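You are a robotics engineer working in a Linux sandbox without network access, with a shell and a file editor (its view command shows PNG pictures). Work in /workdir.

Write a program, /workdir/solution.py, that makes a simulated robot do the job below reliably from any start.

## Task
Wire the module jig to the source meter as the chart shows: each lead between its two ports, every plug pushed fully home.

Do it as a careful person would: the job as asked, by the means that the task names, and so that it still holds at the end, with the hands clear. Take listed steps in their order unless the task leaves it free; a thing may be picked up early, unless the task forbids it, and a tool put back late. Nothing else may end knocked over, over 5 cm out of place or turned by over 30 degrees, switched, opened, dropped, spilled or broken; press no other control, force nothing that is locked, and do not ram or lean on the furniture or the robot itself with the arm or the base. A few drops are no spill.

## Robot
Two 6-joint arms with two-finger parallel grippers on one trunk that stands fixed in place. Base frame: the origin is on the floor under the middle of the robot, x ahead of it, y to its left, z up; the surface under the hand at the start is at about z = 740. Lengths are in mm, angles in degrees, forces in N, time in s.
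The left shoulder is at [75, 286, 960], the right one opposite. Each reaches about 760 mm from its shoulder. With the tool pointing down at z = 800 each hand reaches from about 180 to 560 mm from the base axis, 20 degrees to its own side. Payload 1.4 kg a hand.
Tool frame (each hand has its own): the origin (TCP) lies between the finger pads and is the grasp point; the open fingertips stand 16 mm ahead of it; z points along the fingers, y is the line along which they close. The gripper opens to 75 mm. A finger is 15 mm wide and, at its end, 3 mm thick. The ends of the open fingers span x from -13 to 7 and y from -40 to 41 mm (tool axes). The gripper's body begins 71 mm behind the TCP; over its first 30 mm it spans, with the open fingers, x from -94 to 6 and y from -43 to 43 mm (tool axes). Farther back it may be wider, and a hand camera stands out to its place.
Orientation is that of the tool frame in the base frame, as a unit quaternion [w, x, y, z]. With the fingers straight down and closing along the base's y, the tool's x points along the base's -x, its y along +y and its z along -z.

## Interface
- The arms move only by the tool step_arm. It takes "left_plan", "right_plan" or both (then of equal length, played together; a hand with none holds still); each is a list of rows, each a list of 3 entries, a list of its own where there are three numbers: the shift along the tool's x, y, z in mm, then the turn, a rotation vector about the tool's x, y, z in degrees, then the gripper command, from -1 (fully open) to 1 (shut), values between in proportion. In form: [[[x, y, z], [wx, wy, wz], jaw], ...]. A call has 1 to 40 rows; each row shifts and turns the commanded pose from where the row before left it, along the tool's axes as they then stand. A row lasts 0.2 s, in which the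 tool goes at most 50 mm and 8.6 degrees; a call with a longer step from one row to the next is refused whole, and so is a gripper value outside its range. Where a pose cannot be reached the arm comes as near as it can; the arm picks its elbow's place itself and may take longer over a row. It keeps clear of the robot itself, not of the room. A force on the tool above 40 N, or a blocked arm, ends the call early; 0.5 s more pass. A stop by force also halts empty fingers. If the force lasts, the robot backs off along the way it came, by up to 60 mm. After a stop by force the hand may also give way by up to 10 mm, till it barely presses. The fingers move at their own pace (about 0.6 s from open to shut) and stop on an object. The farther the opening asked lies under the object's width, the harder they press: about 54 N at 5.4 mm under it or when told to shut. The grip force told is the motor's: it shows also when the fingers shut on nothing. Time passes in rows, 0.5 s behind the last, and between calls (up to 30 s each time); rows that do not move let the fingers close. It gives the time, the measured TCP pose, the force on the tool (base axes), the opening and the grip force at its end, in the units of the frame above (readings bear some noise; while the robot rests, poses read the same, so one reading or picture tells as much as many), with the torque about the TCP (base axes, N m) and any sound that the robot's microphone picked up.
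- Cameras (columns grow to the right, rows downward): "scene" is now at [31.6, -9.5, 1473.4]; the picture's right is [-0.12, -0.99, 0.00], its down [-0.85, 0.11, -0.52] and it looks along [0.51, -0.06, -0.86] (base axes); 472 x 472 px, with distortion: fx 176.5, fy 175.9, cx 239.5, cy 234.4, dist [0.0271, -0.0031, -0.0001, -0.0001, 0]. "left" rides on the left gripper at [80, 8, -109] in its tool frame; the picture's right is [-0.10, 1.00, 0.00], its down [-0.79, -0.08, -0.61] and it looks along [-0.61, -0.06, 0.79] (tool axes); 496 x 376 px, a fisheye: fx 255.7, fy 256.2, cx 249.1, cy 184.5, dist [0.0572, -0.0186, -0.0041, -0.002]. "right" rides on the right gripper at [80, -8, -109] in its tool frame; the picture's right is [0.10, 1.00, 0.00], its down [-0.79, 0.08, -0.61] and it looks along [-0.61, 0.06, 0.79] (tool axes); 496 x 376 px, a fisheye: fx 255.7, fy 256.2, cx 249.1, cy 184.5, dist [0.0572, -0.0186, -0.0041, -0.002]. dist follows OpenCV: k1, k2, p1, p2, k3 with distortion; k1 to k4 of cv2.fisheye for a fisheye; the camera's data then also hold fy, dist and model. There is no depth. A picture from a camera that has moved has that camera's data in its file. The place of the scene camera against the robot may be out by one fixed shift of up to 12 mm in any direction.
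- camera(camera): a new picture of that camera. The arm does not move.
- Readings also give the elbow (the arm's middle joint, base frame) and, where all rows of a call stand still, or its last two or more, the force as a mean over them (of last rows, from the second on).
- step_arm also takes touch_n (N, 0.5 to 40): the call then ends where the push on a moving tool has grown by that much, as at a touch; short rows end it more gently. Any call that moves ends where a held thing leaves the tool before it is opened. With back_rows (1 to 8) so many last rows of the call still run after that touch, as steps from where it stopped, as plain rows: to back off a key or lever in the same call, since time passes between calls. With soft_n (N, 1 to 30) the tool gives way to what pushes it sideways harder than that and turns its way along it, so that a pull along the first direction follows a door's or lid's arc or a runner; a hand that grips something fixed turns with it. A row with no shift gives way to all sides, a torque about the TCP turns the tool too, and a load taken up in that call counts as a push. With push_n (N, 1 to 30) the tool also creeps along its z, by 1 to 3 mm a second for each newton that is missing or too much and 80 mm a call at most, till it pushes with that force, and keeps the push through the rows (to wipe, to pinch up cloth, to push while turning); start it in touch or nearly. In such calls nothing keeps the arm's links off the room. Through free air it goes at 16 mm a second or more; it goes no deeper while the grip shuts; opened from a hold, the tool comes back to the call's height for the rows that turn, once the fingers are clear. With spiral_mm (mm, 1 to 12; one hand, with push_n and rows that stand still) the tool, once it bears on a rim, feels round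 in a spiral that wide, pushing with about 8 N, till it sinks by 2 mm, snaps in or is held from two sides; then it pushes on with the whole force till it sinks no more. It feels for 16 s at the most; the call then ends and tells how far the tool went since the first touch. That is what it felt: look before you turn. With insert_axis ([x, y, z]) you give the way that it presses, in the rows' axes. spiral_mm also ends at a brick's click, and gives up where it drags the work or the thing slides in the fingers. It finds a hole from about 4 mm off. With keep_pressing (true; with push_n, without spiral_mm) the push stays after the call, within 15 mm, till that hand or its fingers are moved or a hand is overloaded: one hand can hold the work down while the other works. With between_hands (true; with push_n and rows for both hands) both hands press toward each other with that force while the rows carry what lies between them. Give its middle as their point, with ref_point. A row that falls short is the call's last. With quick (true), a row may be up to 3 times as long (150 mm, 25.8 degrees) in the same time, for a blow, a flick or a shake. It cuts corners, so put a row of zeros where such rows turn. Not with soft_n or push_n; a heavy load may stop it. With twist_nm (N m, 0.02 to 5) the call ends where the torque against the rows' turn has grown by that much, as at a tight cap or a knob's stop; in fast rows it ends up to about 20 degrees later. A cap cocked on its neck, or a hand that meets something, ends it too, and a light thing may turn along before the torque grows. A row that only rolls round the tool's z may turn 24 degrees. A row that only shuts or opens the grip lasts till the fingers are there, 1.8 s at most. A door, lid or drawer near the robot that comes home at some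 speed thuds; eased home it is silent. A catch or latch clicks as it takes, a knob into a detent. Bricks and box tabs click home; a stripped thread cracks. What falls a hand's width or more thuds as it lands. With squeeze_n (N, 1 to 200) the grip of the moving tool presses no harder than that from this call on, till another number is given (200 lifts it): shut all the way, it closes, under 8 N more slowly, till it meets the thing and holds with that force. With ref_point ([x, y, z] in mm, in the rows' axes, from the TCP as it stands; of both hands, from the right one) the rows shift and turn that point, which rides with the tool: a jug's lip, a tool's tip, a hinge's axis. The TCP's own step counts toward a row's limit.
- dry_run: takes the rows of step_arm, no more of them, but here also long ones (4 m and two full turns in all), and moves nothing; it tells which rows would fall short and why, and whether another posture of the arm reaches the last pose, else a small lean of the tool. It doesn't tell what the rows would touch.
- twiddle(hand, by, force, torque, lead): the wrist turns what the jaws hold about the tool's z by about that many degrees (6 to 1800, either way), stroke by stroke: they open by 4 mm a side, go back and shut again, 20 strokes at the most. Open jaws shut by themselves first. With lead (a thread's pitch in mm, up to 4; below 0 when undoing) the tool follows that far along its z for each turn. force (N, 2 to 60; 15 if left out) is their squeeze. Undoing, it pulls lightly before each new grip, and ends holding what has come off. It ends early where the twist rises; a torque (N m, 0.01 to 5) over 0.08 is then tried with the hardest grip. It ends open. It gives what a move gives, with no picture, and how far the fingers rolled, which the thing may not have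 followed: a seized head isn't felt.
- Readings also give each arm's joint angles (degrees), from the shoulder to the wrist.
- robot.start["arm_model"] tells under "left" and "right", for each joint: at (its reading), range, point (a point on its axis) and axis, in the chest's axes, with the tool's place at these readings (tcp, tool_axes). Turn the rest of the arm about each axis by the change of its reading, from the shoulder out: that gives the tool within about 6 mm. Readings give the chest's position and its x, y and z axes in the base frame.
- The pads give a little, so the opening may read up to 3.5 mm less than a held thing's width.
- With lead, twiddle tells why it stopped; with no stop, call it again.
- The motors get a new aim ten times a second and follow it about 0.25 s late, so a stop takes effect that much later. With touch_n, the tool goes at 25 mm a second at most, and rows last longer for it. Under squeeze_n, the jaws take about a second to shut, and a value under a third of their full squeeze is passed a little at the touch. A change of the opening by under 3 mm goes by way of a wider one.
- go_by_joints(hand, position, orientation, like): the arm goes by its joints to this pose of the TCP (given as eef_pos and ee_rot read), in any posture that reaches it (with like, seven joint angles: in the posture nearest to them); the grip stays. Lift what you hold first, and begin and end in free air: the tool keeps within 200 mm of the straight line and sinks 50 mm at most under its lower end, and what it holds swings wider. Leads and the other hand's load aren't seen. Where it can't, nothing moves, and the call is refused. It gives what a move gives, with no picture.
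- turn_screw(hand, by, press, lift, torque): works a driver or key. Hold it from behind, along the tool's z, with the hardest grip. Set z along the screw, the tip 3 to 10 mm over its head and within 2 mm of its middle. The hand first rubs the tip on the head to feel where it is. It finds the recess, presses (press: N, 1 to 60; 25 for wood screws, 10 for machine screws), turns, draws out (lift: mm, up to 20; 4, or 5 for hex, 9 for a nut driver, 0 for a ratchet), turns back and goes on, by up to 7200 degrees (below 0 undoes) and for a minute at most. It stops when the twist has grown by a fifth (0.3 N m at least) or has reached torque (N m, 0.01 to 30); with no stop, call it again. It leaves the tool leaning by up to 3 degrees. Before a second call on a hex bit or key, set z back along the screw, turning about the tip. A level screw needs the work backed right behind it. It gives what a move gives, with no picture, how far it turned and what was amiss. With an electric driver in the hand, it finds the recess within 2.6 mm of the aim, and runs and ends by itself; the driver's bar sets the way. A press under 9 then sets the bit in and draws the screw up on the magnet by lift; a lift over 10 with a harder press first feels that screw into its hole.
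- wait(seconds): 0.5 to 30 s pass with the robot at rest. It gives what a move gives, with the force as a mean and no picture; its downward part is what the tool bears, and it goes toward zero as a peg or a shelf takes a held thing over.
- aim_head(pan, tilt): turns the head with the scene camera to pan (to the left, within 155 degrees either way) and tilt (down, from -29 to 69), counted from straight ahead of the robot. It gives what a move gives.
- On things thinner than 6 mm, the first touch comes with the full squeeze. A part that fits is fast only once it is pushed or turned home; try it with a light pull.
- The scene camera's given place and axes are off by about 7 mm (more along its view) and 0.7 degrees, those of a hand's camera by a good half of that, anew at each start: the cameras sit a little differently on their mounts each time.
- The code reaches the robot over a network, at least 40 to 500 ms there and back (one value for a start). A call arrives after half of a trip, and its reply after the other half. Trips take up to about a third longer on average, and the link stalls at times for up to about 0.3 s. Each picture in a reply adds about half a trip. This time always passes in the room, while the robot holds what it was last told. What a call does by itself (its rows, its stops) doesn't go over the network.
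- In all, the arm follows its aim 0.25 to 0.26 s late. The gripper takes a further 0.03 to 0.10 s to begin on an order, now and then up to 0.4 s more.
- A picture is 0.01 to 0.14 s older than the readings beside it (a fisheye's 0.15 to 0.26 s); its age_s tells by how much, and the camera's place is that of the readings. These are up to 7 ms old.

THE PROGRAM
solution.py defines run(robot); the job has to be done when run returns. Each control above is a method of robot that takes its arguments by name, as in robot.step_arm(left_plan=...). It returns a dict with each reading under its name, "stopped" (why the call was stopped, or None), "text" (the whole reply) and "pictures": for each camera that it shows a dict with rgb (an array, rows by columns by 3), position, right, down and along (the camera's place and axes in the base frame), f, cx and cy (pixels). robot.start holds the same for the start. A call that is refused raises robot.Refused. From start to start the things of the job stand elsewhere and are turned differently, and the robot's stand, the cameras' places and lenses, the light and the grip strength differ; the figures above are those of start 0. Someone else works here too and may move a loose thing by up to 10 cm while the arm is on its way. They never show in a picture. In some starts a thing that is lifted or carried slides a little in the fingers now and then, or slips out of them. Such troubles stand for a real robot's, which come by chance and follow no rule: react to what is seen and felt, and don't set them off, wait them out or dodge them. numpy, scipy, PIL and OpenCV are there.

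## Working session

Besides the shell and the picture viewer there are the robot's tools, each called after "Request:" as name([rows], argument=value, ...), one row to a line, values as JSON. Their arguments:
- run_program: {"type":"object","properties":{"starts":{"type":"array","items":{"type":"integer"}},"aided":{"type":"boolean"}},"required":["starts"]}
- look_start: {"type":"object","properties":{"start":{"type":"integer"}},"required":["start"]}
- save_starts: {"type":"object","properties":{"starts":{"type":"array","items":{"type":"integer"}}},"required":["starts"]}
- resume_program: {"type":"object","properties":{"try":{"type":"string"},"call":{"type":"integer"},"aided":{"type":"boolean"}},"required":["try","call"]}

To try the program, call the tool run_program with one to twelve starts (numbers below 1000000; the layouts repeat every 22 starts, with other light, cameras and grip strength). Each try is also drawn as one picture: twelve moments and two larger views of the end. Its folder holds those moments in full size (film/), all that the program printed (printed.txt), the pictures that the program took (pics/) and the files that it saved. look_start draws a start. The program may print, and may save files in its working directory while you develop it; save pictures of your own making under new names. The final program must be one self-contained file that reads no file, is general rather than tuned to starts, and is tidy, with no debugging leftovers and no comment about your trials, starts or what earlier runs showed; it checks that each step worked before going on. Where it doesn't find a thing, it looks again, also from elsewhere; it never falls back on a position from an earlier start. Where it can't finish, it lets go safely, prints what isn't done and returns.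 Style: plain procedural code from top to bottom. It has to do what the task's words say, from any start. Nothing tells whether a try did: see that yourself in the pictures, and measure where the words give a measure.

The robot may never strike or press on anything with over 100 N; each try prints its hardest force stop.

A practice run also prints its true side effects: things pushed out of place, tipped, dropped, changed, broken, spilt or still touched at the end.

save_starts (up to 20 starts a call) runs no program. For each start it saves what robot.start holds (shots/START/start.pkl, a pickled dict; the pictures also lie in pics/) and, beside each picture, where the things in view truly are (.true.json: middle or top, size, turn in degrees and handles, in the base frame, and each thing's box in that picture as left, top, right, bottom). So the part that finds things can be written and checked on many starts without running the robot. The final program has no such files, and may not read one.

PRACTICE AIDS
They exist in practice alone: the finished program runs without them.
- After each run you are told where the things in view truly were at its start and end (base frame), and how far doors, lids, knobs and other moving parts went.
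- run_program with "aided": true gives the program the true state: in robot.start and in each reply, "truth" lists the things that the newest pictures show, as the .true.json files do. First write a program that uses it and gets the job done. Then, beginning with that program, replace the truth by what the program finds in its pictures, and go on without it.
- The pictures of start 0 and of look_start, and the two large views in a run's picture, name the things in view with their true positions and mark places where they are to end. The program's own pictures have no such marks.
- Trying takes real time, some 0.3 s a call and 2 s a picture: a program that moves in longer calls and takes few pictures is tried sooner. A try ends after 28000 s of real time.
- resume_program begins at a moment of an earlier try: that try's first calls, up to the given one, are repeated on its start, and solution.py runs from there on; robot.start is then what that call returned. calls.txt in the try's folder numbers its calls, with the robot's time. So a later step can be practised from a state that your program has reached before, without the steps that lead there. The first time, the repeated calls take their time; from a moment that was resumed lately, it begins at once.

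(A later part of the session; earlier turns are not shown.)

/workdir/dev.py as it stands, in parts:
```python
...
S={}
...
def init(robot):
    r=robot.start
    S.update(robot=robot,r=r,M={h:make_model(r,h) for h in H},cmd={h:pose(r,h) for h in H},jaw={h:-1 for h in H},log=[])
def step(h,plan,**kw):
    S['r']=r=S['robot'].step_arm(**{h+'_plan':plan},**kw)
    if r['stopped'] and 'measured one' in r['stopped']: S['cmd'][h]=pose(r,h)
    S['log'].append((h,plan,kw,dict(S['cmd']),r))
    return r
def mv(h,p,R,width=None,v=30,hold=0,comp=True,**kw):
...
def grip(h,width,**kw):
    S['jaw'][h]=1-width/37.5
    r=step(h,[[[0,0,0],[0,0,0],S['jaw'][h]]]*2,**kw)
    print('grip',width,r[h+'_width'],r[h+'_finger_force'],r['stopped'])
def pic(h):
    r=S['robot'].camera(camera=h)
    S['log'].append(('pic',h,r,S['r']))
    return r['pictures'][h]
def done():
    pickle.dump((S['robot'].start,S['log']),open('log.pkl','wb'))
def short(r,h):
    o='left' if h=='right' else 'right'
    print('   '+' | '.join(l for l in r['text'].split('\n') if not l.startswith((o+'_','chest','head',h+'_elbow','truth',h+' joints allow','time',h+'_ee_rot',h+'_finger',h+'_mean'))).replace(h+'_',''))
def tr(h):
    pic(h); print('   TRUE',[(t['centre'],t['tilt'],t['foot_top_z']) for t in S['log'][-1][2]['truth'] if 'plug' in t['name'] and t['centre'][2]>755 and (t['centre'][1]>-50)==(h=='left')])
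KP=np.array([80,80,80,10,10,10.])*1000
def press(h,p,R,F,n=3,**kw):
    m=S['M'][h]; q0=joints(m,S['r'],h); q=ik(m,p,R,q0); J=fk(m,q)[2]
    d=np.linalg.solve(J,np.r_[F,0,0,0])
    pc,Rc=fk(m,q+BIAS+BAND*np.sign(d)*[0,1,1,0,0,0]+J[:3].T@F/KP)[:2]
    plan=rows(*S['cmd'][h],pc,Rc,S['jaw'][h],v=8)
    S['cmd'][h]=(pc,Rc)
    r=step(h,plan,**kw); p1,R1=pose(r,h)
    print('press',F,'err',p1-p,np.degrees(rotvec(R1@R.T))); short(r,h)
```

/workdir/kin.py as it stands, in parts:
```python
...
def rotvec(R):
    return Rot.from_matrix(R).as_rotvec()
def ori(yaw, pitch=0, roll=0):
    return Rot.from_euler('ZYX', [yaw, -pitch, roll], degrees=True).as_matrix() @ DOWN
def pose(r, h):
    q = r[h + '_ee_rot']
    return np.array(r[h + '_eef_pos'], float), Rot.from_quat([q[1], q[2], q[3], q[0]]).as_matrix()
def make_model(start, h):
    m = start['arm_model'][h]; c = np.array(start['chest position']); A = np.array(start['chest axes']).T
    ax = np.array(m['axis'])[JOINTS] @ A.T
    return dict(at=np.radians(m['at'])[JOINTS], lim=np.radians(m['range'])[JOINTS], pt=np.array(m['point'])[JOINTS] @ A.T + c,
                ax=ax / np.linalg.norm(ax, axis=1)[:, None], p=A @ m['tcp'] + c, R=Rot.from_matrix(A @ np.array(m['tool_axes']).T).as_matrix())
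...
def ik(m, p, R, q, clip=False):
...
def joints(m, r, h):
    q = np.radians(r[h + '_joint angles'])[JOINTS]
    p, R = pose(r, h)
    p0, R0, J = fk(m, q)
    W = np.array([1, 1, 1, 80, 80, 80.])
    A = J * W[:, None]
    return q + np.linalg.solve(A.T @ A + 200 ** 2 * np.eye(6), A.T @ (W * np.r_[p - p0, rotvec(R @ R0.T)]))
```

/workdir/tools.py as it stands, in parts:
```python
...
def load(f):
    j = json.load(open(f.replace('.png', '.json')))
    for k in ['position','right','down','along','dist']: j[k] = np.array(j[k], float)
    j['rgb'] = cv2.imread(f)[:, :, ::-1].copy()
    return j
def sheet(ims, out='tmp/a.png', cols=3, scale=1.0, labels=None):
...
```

View /workdir/tmp/a.png

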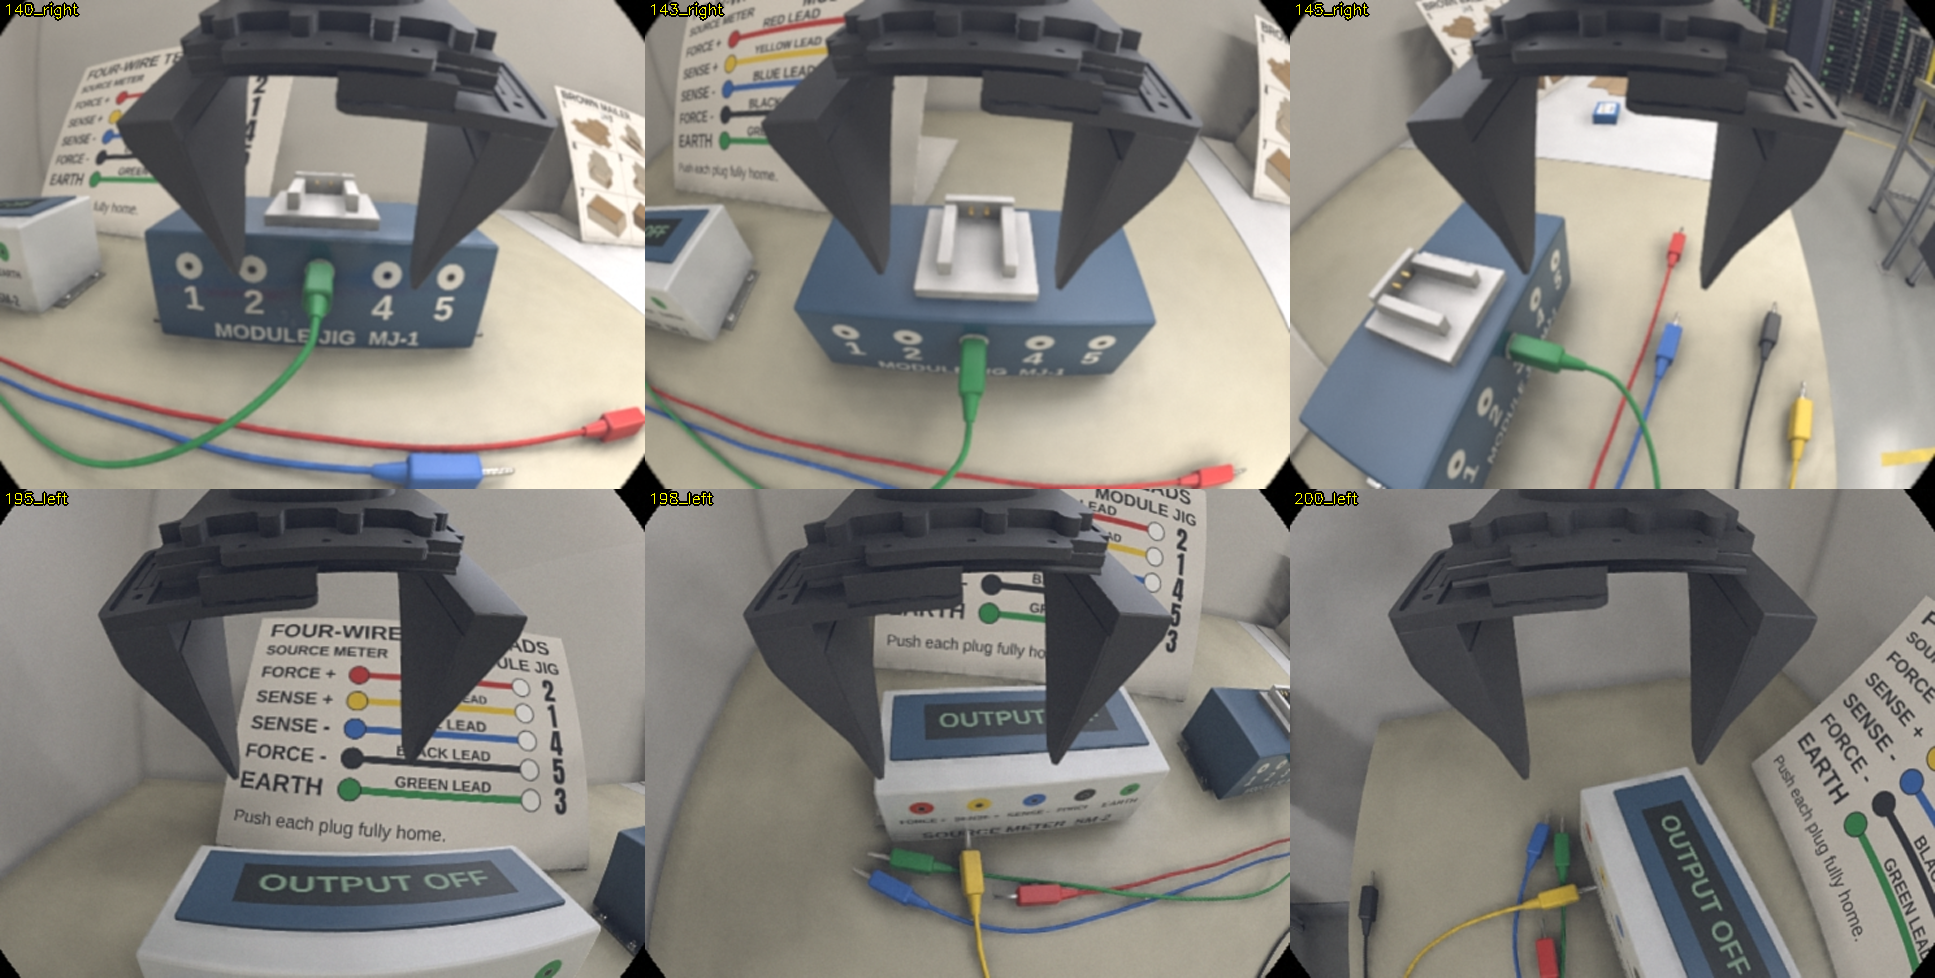

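```bash
cd /workdir; python3 - <<'EOF'
s=open('dev.py').read()
s=s.replace("def press(h,p,R,F,n=3,**kw):","def press(h,p,R,F,v=8,w=7,hold=0,**kw):").replace("pc,Rc,S['jaw'][h],v=8)","pc,Rc,S['jaw'][h],v=v,w=w,hold=hold)\n    if 'push_n' in kw: kw['insert_axis']=(S['cmd'][h][1].T@[1,0,0]).tolist()")
s=s.replace("print('press',F,'err'","print('press',F[0],kw,len(plan),'cmd off',np.linalg.norm(pc-p1).round(),np.degrees(np.linalg.norm(rotvec(R1@Rc.T))).round(1),np.degrees(ik(m,pc,Rc,q)-joints(m,r,h)),'err'")
open('dev.py','w').write(s)
EOF
cat > solution.py <<'EOF'
import sys; sys.path.insert(0,'/workdir')
from dev import *
def run(robot):
    s,log=pickle.load(open('/workdir/runs/005_start0/log.pkl','rb'))
    S.update(robot=robot,r=log[-1][3],M={h:make_model(s,h) for h in H},cmd=[e for e in log if e[0]!='pic'][-1][3],jaw={h:1 for h in H},log=[])
    for h,P,pit in [('right',[499,-236.5,807],30)]:
        R=ori(0,pit); P=np.array(P)
        mv(h,P+[-35,0,0],R,v=8); mv(h,P+[-15,0,0],R,v=8); mv(h,P+[0,0,0],R,v=8)
        for f in (2,8):
            press(h,P+[12,0,0],R,np.array([f,0,0.])); tr(h)
        P,R=pose(S['r'],h); P=P-[2,0,0]
        mv(h,P,R,v=8,comp=False); grip(h,24); tr(h)
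        mv(h,P+[-10,0,1],R,v=8); grip(h,0); tr(h)
        P=P+[-8,0,0]
        def pr(f,**kw):
            try: press(h,P,R,np.array([f,0,0.]),**kw)
            except robot.Refused as e: print(e)
        pr(12,v=20,hold=8); pr(12.5,hold=5); pr(13,hold=5); pr(13.5,hold=5); tr(h)
        pr(11,v=20); pr(15,v=49,w=8.5); tr(h); pr(11,v=49,w=8.5)
        pr(11,v=20); pr(19,v=49,w=8.5); tr(h); pr(11,v=49,w=8.5)
        pr(11,v=20); pr(22,v=149,w=25,quick=True); tr(h); pr(11,v=149,w=25,quick=True)
        pr(11,v=20); pr(20,v=15,soft_n=30); tr(h); pr(11,v=15,soft_n=30)
        pr(11,v=20); pr(20,v=15,touch_n=35); tr(h); pr(11,v=49,w=8.5)
        pr(11,v=20); pr(18,v=25,push_n=18,hold=3); tr(h)
        r=step(h,[[[0,0,0],[0,0,0],1]]*3); short(r,h)
    done()
    print(' '*2500)
EOF
cat > show.sh <<'EOF'
sed -e 's/| moment.*joint angles: [^|]*//' $1/printed.txt | tr '\n' '~' | sed -e 's/~   / /g' -e 's/  */ /g' | tr '~' '\n' | cut -c1-${2:-400}
EOF
```

```text
(no output)
```

Request:
resume_program(try="runs/005_start0", call=74, aided=true)

```text
start 0: the program ran to its end; ended at 124 s after 42 calls; force stops 0; side effects: wi yellow a is still touched; wi green b is still touched; picture: runs/010_start0/film.png
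truly, at the start (base frame, mm): red lead middle [473.0, -157.0, 743.0]; red plug middle [498.0, 102.0, 747.0], turned -99.0 degrees; red plug middle [447.0, -416.0, 747.0], turned 83.0 degrees; yellow lead middle [356.0, 18.0, 743.0]; yellow plug middle [359.0, 273.0, 747.0], turned -89.0 degrees; yellow plug middle [332.0, -235.0, 747.0], turned 120.0 degrees; blue lead middle [471.0, -37.0, 743.0]; blue plug middle [504.0, 221.0, 747.0], turned -118.0 degrees; blue plug middle [441.0, -295.0, 747.0], turned 83.0 degrees; black lead middle [342.0, -78.0, 743.0]; black plug middle [324.0, 175.0, 747.0], turned -108.0 degrees; black plug middle [353.0, -328.0, 747.0], turned 44.0 degrees; green lead middle [507.0, 55.0, 743.0]; green plug middle [518.0, 315.0, 747.0], turned -84.0 degrees; green plug middle [496.0, -205.0, 747.0], turned 88.0 degrees
truly, at the end (base frame, mm): red lead middle [469.0, -157.0, 743.0]; red plug middle [483.0, 103.0, 747.0], turned -91.0 degrees; red plug middle [447.0, -416.0, 747.0], turned 86.0 degrees; yellow lead middle [363.0, 2.0, 751.0]; yellow plug middle [503.0, 157.0, 783.0], turned -37.0 degrees; yellow plug middle [331.0, -247.0, 747.0], turned 141.0 degrees; blue lead middle [459.0, -38.0, 743.0]; blue plug middle [500.0, 213.0, 747.0], turned -148.0 degrees; blue plug middle [441.0, -297.0, 747.0], turned 86.0 degrees; black lead middle [342.0, -78.0, 743.0]; black plug middle [324.0, 175.0, 747.0], turned -112.0 degrees; black plug middle [353.0, -328.0, 747.0], turned 48.0 degrees; green lead middle [461.0, -50.0, 755.0]; green plug middle [519.0, 197.0, 747.0], turned -108.0 degrees; green plug middle [525.0, -236.0, 796.0], turned -65.0 degrees; wiring chart middle [826.0, 19.0, 873.0], turned -101.0 degrees
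```

```bash
cd /workdir; sh show.sh runs/010_start0 480 | tail -n +9 | sed -e 's/(right hand): the arm was blocked; the commanded pose is now the measured one/BLOCKED/' -e 's/eef_pos[^|]*//'
```

```text
grip 0 13.6 53.8 None TRUE [([518.0, -236.0, 796.0], 91, [788.0, 804.0])]
press 12.0 {} 13 cmd off 100.0 19.3 [ -0.6 -0.2 -4.5 -14.6 1.1 -0.3] err [ 1. -0.3 0.2] [-0. -0.6 -0.4] | force: [-15.6, -0.2, 0.6] 
press 12.5 {} 6 cmd off 104.0 20.1 [ -0.6 -0.2 -4.6 -15.2 1.1 -0.2] err [ 1.4 -0.3 0.3] [-0.2 -0.7 -0.3] | force: [-14.7, -0.5, 1.2] 
press 13.0 {} 6 cmd off 108.0 20.9 [ -0.7 -0.3 -4.6 -15.9 1.2 -0.2] err [ 1.8 -0.2 0.5] [-0.2 -0.7 -0.3] | force: [-14.3, -1.5, 0.3] 
press 13.5 {} 6 cmd off 114.0 22.2 [ -0.8 -0.6 -4.6 -16.9 1.4 -0.2] err [ 0.4 0.5 -1.1] [-0.1 -0.3 -0.1] | force: [-0.8, 1.1, 1.9] | stops so far: 1 | stopped in row 6 BLOCKED TRUE [([522.0, -236.0, 796.0], 91, [788.0, 803.0])]
press 11.0 {} 5 cmd off 91.0 17.6 [ -0.6 -0.3 -3.9 -13.3 0.9 -0.1] err [ 2.5 -0.3 0.2] [-0.3 -0.7 -0.3] | force: [-12.0, -1.3, -0.6] | stops so far: 1
press 15.0 {} 1 cmd off 125.0 24.4 [ -0.8 -0.9 -5. -18.4 1.6 -0.2] err [ 2.4 0.3 -1.1] [-0.2 -0.6 -0.3] | force: [-1.5, 0.6, 2.5] | heard: snap | stops so far: 2 | stopped in row 1 BLOCKED TRUE [([524.0, -236.0, 795.0], 91, [787.0, 804.0])]
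press 11.0 {} 3 cmd off 89.0 17.1 [ -0.6 -0.4 -3.9 -12.9 1. 0. ] err [ 4.1 -0.2 0.1] [-0.2 -1.2 -0.2] | force: [-9.7, 0.9, -2.3] | stops so far: 2
press 11.0 {} 1 cmd off 89.0 17.1 [ -0.5 -0.4 -3.9 -12.9 0.9 0. ] err [ 4.3 -0.3 0.1] [-0.2 -1.2 -0.2] | force: [-11.2, -0.4, -0.7] | stops so far: 2
press 19.0 {} 2 cmd off 159.0 30.9 [ -0.9 -1.3 -6. -23.4 2.1 0. ] err [ 3.2 0.3 -0.9] [-0.2 -0.8 -0.1] | force: [-0.5, 0.2, 1.6] | stops so far: 3 | stopped in row 2 BLOCKED TRUE [([525.0, -236.0, 795.0], 91, [787.0, 804.0])]
press 11.0 {} 3 cmd off 89.0 17.0 [ -0.5 -0.5 -3.8 -12.8 0.9 0.1] err [ 4.8 -0.3 0.2] [-0.2 -1.3 -0.1] | force: [-9.9, -0.5, -3.1] | stops so far: 3
press 11.0 {} 1 cmd off 89.0 17.0 [ -0.5 -0.5 -3.8 -12.8 0.9 0.1] err [ 4.9 -0.3 0.2] [-0.2 -1.3 -0.1] | force: [-12.0, -0.8, -2.1] | stops so far: 3
press 22.0 {'quick': True} 1 cmd off 183.0 35.8 [ -1.1 -1.7 -6.7 -27.3 2.4 0.1] err [ 3.7 0.1 -0.5] [-0.3 -0.9 0.1] | force: [-0.7, 0.9, 1.3] | stops so far: 4 | stopped in row 1 BLOCKED TRUE [([525.0, -236.0, 795.0], 91, [787.0, 804.0])]
press 11.0 {'quick': True} 1 cmd off 89.0 17.1 [ -0.6 -0.5 -3.8 -12.8 0.9 0.2] err [ 4.7 -0.2 -0.3] [-0.3 -1.2 -0.1] | force: [-10.4, -0.5, -2.5] | stops so far: 4
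press 11.0 {} 1 cmd off 89.0 17.0 [ -0.5 -0.5 -3.8 -12.8 1. 0.3] err [ 5.1 -0.2 -0.1] [-0.4 -1.3 0. ] | force: [-13.1, 0.0, -1.2] | stops so far: 4
press 20.0 {'soft_n': 30} 6 cmd off 166.0 32.5 [ -1. -1.5 -6.1 -24.7 2.2 0.2] err [ 4.2 0.3 -0.5] [-0.3 -0.9 0.2] | force: [-2.1, 0.7, 1.9] | stops so far: 5 | stopped in row 6 BLOCKED TRUE [([525.0, -236.0, 796.0], 91, [788.0, 804.0])]
press 11.0 {'soft_n': 30} 6 cmd off 89.0 17.1 [ -0.5 -0.5 -3.7 -12.9 1.1 0.3] err [ 5. -0.3 -0.1] [-0.3 -1.2 0.1] | force: [-11.4, -0.1, -2.2] | stops so far: 5
press 11.0 {} 1 cmd off 89.0 17.1 [ -0.5 -0.5 -3.7 -12.9 1.1 0.3] err [ 5.1 -0.3 -0.1] [-0.3 -1.2 0.1] | force: [-11.5, 0.1, -1.7] | stops so far: 5
press 20.0 {'touch_n': 35} 6 cmd off 166.0 32.6 [ -1. -1.5 -6.1 -24.9 2.3 0.3] err [ 3.7 0.1 -0.3] [-0.3 -0.8 0.1] | force: [-0.7, 0.2, 1.6] | stops so far: 6 | stopped in row 6 BLOCKED TRUE [([525.0, -236.0, 796.0], 91, [788.0, 804.0])]
press 11.0 {} 3 cmd off 89.0 17.1 [ -0.5 -0.5 -3.7 -13. 1.1 0.3] err [ 4.9 -0.3 0.4] [-0.2 -1.2 0.2] | force: [-11.9, -2.3, -0.9] | stops so far: 6
press 11.0 {} 1 cmd off 89.0 17.1 [ -0.5 -0.5 -3.7 -12.9 1.1 0.3] err [ 5.1 -0.3 0.4] [-0.3 -1.2 0.2] | force: [-12.0, -1.3, 0.1] | stops so far: 6
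press 18.0 {'push_n': 18, 'insert_axis': [-0.6556956852386037, 0.023411176897672376, 0.7546622324959318]} 6 cmd off 145.0 29.9 [ -0.8 -2. -3.5 -24.3 1.9 0.4] err [ 7.7 -0.6 1.8] [-0.5 -0.3 0.2] | force: [-25.7, -0.8, 2.1] | stops so far: 6 TRUE [([525.0, -236.0, 796.0], 90, [789.0, 804.0])] eef_pos: [512.5, -237.5, 810.2] | force: [-25.9, -1.9, 2.0] | stops so far: 6 
```

```bash
cd /workdir
cat > solution.py <<'EOF'
import sys; sys.path.insert(0,'/workdir')
from dev import *
def run(robot):
    init(robot)
    mv('left',[270,280,990],ori(0,10)); mv('right',[270,-300,990],ori(0,10)); pic('scene')
    for h,s in zip(H,(1,-1)):
        for p,yaw,pit,w in [((320,200,980),0,15,75),((320,200,980),0,15,0),((400,180,930),0,35,0),((440,100,960),-20,60,0),((400,170,860),0,30,75),((430,170,815),0,30,75),((430,100,815),0,30,14),((430,250,815),0,30,14),((350,170,815),0,30,14),
                            ((400,250,860),40,30,28),((400,250,860),80,30,28),((400,290,800),90,30,28),((330,220,800),80,30,28),((400,150,800),70,30,28)]:
            mv(h,[p[0],s*p[1],p[2]],ori(s*yaw,pit),w,hold=3); pic(h)
        mv(h,[270,s*280,990],ori(0,10))
    done(); print(' '*2500)
EOF
```

```text
(no output)
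```

Request:
run_program(starts=[0,1,3,10,13,19], aided=true)

```text
start 0: the program ran to its end; ended at 78 s after 61 calls; force stops 0; side effects: none; picture: runs/011_start0/film.png
truly, at the start (base frame, mm): red lead middle [473.0, -157.0, 743.0]; red plug middle [498.0, 102.0, 747.0], turned -99.0 degrees; red plug middle [447.0, -416.0, 747.0], turned 83.0 degrees; yellow lead middle [356.0, 18.0, 743.0]; yellow plug middle [359.0, 273.0, 747.0], turned -89.0 degrees; yellow plug middle [332.0, -235.0, 747.0], turned 120.0 degrees; blue lead middle [471.0, -37.0, 743.0]; blue plug middle [504.0, 221.0, 747.0], turned -118.0 degrees; blue plug middle [441.0, -295.0, 747.0], turned 83.0 degrees; black lead middle [342.0, -78.0, 743.0]; black plug middle [324.0, 175.0, 747.0], turned -108.0 degrees; black plug middle [353.0, -328.0, 747.0], turned 44.0 degrees; green lead middle [507.0, 55.0, 743.0]; green plug middle [518.0, 315.0, 747.0], turned -84.0 degrees; green plug middle [496.0, -205.0, 747.0], turned 88.0 degrees
truly, at the end (base frame, mm): red lead middle [473.0, -157.0, 743.0]; red plug middle [498.0, 102.0, 747.0], turned -99.0 degrees; red plug middle [447.0, -416.0, 747.0], turned 83.0 degrees; yellow lead middle [356.0, 18.0, 743.0]; yellow plug middle [359.0, 273.0, 747.0], turned -89.0 degrees; yellow plug middle [332.0, -235.0, 747.0], turned 120.0 degrees; blue lead middle [471.0, -37.0, 743.0]; blue plug middle [504.0, 221.0, 747.0], turned -118.0 degrees; blue plug middle [441.0, -295.0, 747.0], turned 83.0 degrees; black lead middle [342.0, -78.0, 743.0]; black plug middle [324.0, 175.0, 747.0], turned -108.0 degrees; black plug middle [353.0, -328.0, 747.0], turned 44.0 degrees; green lead middle [507.0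, 55.0, 743.0]; green plug middle [518.0, 315.0, 747.0], turned -84.0 degrees; green plug middle [496.0, -205.0, 747.0], turned 88.0 degrees

start 1: the program ran to its end; ended at 72 s after 61 calls; force stops 0; side effects: none; picture: runs/011_start1/film.png
truly, at the start (base frame, mm): red lead middle [362.0, -30.0, 743.0]; red plug middle [362.0, 230.0, 747.0], turned -91.0 degrees; red plug middle [359.0, -290.0, 747.0], turned 88.0 degrees; yellow lead middle [280.0, 49.0, 743.0]; yellow plug middle [287.0, 309.0, 747.0], turned -93.0 degrees; yellow plug middle [271.0, -211.0, 747.0], turned 86.0 degrees; blue lead middle [419.0, 93.0, 743.0]; blue plug middle [430.0, 352.0, 747.0], turned -92.0 degrees; blue plug middle [406.0, -167.0, 747.0], turned 88.0 degrees; black lead middle [400.0, -5.0, 743.0]; black plug middle [379.0, 252.0, 747.0], turned -72.0 degrees; black plug middle [392.0, -265.0, 747.0], turned 88.0 degrees; green lead middle [343.0, 98.0, 743.0]; green plug middle [347.0, 358.0, 747.0], turned -92.0 degrees; green plug middle [339.0, -162.0, 747.0], turned 89.0 degrees
truly, at the end (base frame, mm): red lead middle [362.0, -30.0, 743.0]; red plug middle [362.0, 230.0, 747.0], turned -91.0 degrees; red plug middle [359.0, -290.0, 747.0], turned 88.0 degrees; yellow lead middle [280.0, 49.0, 743.0]; yellow plug middle [287.0, 309.0, 747.0], turned -93.0 degrees; yellow plug middle [271.0, -211.0, 747.0], turned 86.0 degrees; blue lead middle [419.0, 93.0, 743.0]; blue plug middle [430.0, 352.0, 747.0], turned -92.0 degrees; blue plug middle [406.0, -167.0, 747.0], turned 88.0 degrees; black lead middle [400.0, -5.0, 743.0]; black plug middle [379.0, 252.0, 747.0], turned -72.0 degrees; black plug middle [392.0, -265.0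, 747.0], turned 88.0 degrees; green lead middle [343.0, 98.0, 743.0]; green plug middle [347.0, 358.0, 747.0], turned -92.0 degrees; green plug middle [339.0, -162.0, 747.0], turned 89.0 degrees

start 3: the program ran to its end; ended at 68 s after 61 calls; force stops 0; side effects: none; picture: runs/011_start3/film.png
truly, at the start (base frame, mm): red lead middle [370.0, -94.0, 743.0]; red plug middle [359.0, 166.0, 747.0], turned -77.0 degrees; red plug middle [380.0, -353.0, 747.0], turned 91.0 degrees; yellow lead middle [282.0, -17.0, 743.0]; yellow plug middle [282.0, 243.0, 747.0], turned -91.0 degrees; yellow plug middle [281.0, -277.0, 747.0], turned 88.0 degrees; blue lead middle [402.0, 111.0, 743.0]; blue plug middle [401.0, 367.0, 747.0], turned -156.0 degrees; blue plug middle [390.0, -146.0, 747.0], turned 85.0 degrees; black lead middle [419.0, -10.0, 743.0]; black plug middle [438.0, 250.0, 747.0], turned -92.0 degrees; black plug middle [398.0, -269.0, 747.0], turned 85.0 degrees; green lead middle [404.0, 131.0, 744.0]; green plug middle [449.0, 386.0, 747.0], turned -120.0 degrees; green plug middle [338.0, -119.0, 747.0], turned -119.0 degrees
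truly, at the end (base frame, mm): red lead middle [370.0, -94.0, 743.0]; red plug middle [359.0, 166.0, 747.0], turned -77.0 degrees; red plug middle [380.0, -353.0, 747.0], turned 91.0 degrees; yellow lead middle [282.0, -17.0, 743.0]; yellow plug middle [282.0, 243.0, 747.0], turned -91.0 degrees; yellow plug middle [281.0, -277.0, 747.0], turned 88.0 degrees; blue lead middle [402.0, 111.0, 743.0]; blue plug middle [401.0, 367.0, 747.0], turned -156.0 degrees; blue plug middle [390.0, -146.0, 747.0], turned 85.0 degrees; black lead middle [419.0, -10.0, 743.0]; black plug middle [438.0, 250.0, 747.0], turned -92.0 degrees; black plug middle [398.0, -269.0, 747.0], turned 85.0 degrees; green lead middle [404.0, 131.0, 744.0]; green plug middle [449.0, 386.0, 747.0], turned -120.0 degrees; green plug middle [338.0, -119.0, 747.0], turned -119.0 degrees

start 10: the program ran to its end; ended at 67 s after 61 calls; force stops 0; side effects: none; picture: runs/011_start10/film.png
truly, at the start (base frame, mm): red lead middle [393.0, -169.0, 743.0]; red plug middle [365.0, 89.0, 747.0], turned -78.0 degrees; red plug middle [436.0, -425.0, 747.0], turned 118.0 degrees; yellow lead middle [289.0, 4.0, 743.0]; yellow plug middle [291.0, 264.0, 747.0], turned -91.0 degrees; yellow plug middle [286.0, -256.0, 747.0], turned 87.0 degrees; blue lead middle [441.0, 20.0, 743.0]; blue plug middle [460.0, 279.0, 747.0], turned -164.0 degrees; blue plug middle [378.0, -227.0, 749.0], turned 154.0 degrees; black lead middle [353.0, -141.0, 743.0]; black plug middle [326.0, 117.0, 747.0], turned -85.0 degrees; black plug middle [380.0, -400.0, 747.0], turned 95.0 degrees; green lead middle [407.0, -67.0, 743.0]; green plug middle [373.0, 190.0, 747.0], turned -80.0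 degrees; green plug middle [437.0, -325.0, 747.0], turned 99.0 degrees
truly, at the end (base frame, mm): red lead middle [393.0, -169.0, 743.0]; red plug middle [365.0, 89.0, 747.0], turned -78.0 degrees; red plug middle [436.0, -425.0, 747.0], turned 118.0 degrees; yellow lead middle [289.0, 4.0, 743.0]; yellow plug middle [291.0, 264.0, 747.0], turned -91.0 degrees; yellow plug middle [286.0, -256.0, 747.0], turned 87.0 degrees; blue lead middle [441.0, 20.0, 743.0]; blue plug middle [460.0, 279.0, 747.0], turned -164.0 degrees; blue plug middle [378.0, -227.0, 749.0], turned 154.0 degrees; black lead middle [353.0, -141.0, 743.0]; black plug middle [326.0, 117.0, 747.0], turned -85.0 degrees; black plug middle [380.0, -400.0, 747.0], turned 95.0 degrees; green lead middle [407.0, -67.0, 743.0]; green plug middle [373.0, 190.0, 747.0], turned -80.0 degrees; green plug middle [437.0, -325.0, 747.0], turned 99.0 degrees

start 13: the program ran to its end; ended at 74 s after 61 calls; force stops 0; side effects: none; picture: runs/011_start13/film.png
truly, at the start (base frame, mm): red lead middle [458.0, -74.0, 743.0]; red plug middle [442.0, 185.0, 747.0], turned -97.0 degrees; red plug middle [492.0, -332.0, 747.0], turned 96.0 degrees; yellow lead middle [296.0, 117.0, 743.0]; yellow plug middle [311.0, 376.0, 747.0], turned -102.0 degrees; yellow plug middle [282.0, -143.0, 747.0], turned 82.0 degrees; blue lead middle [415.0, 44.0, 743.0]; blue plug middle [401.0, 303.0, 747.0], turned 86.0 degrees; blue plug middle [431.0, -216.0, 747.0], turned 88.0 degrees; black lead middle [306.0, -4.0, 743.0]; black plug middle [313.0, 256.0, 747.0], turned -93.0 degrees; black plug middle [299.0, -264.0, 747.0], turned 89.0 degrees; green lead middle [398.0, 157.0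, 743.0]; green plug middle [447.0, 412.0, 747.0], turned -71.0 degrees; green plug middle [346.0, -97.0, 747.0], turned 76.0 degrees
truly, at the end (base frame, mm): red lead middle [458.0, -74.0, 743.0]; red plug middle [442.0, 185.0, 747.0], turned -97.0 degrees; red plug middle [492.0, -332.0, 747.0], turned 96.0 degrees; yellow lead middle [296.0, 117.0, 743.0]; yellow plug middle [311.0, 376.0, 747.0], turned -102.0 degrees; yellow plug middle [282.0, -143.0, 747.0], turned 82.0 degrees; blue lead middle [415.0, 44.0, 743.0]; blue plug middle [401.0, 303.0, 747.0], turned 86.0 degrees; blue plug middle [431.0, -216.0, 747.0], turned 88.0 degrees; black lead middle [306.0, -4.0, 743.0]; black plug middle [313.0, 256.0, 747.0], turned -93.0 degrees; black plug middle [299.0, -264.0, 747.0], turned 89.0 degrees; green lead middle [398.0, 157.0, 743.0]; green plug middle [447.0, 412.0, 747.0], turned -71.0 degrees; green plug middle [346.0, -97.0, 747.0], turned 76.0 degrees

start 19: the program ran to its end; ended at 72 s after 61 calls; force stops 0; side effects: none; picture: runs/011_start19/film.png
truly, at the start (base frame, mm): red lead middle [470.0, -118.0, 743.0]; red plug middle [425.0, 137.0, 747.0], turned 101.0 degrees; red plug middle [525.0, -372.0, 747.0], turned 116.0 degrees; yellow lead middle [451.0, 105.0, 744.0]; yellow plug middle [406.0, 361.0, 747.0], turned -75.0 degrees; yellow plug middle [520.0, -145.0, 747.0], turned -69.0 degrees; blue lead middle [440.0, -18.0, 743.0]; blue plug middle [437.0, 241.0, 747.0], turned 88.0 degrees; blue plug middle [448.0, -278.0, 747.0], turned 62.0 degrees; black lead middle [464.0, -143.0, 743.0]; black plug middle [475.0, 116.0, 747.0], turned -48.0 degrees; black plug middle [458.0, -403.0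, 747.0], turned 45.0 degrees; green lead middle [498.0, -20.0, 743.0]; green plug middle [501.0, 240.0, 747.0], turned -91.0 degrees; green plug middle [494.0, -280.0, 747.0], turned -98.0 degrees
truly, at the end (base frame, mm): red lead middle [470.0, -118.0, 743.0]; red plug middle [425.0, 137.0, 747.0], turned 101.0 degrees; red plug middle [525.0, -372.0, 747.0], turned 116.0 degrees; yellow lead middle [451.0, 105.0, 744.0]; yellow plug middle [406.0, 361.0, 747.0], turned -75.0 degrees; yellow plug middle [520.0, -145.0, 747.0], turned -69.0 degrees; blue lead middle [440.0, -18.0, 743.0]; blue plug middle [437.0, 241.0, 747.0], turned 88.0 degrees; blue plug middle [448.0, -278.0, 747.0], turned 62.0 degrees; black lead middle [464.0, -143.0, 743.0]; black plug middle [475.0, 116.0, 747.0], turned -48.0 degrees; black plug middle [458.0, -403.0, 747.0], turned 45.0 degrees; green lead middle [498.0, -20.0, 743.0]; green plug middle [501.0, 240.0, 747.0], turned -91.0 degrees; green plug middle [494.0, -280.0, 747.0], turned -98.0 degrees
```

```bash
cd /workdir; grep -h -v "None$" runs/011*/printed.txt | cut -c1-200 | grep -v "^ *$"; python3 -c "
from tools import *
L=sorted(glob.glob('runs/011_start10/pics/*left.png'));R=sorted(glob.glob('runs/011_start19/pics/*right.png'))
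sheet([L[i] for i in (2,3,4,6,7,11)]+[R[i] for i in (2,3,4,6,7,11)],cols=4)
"
```

```text
(no output)
```

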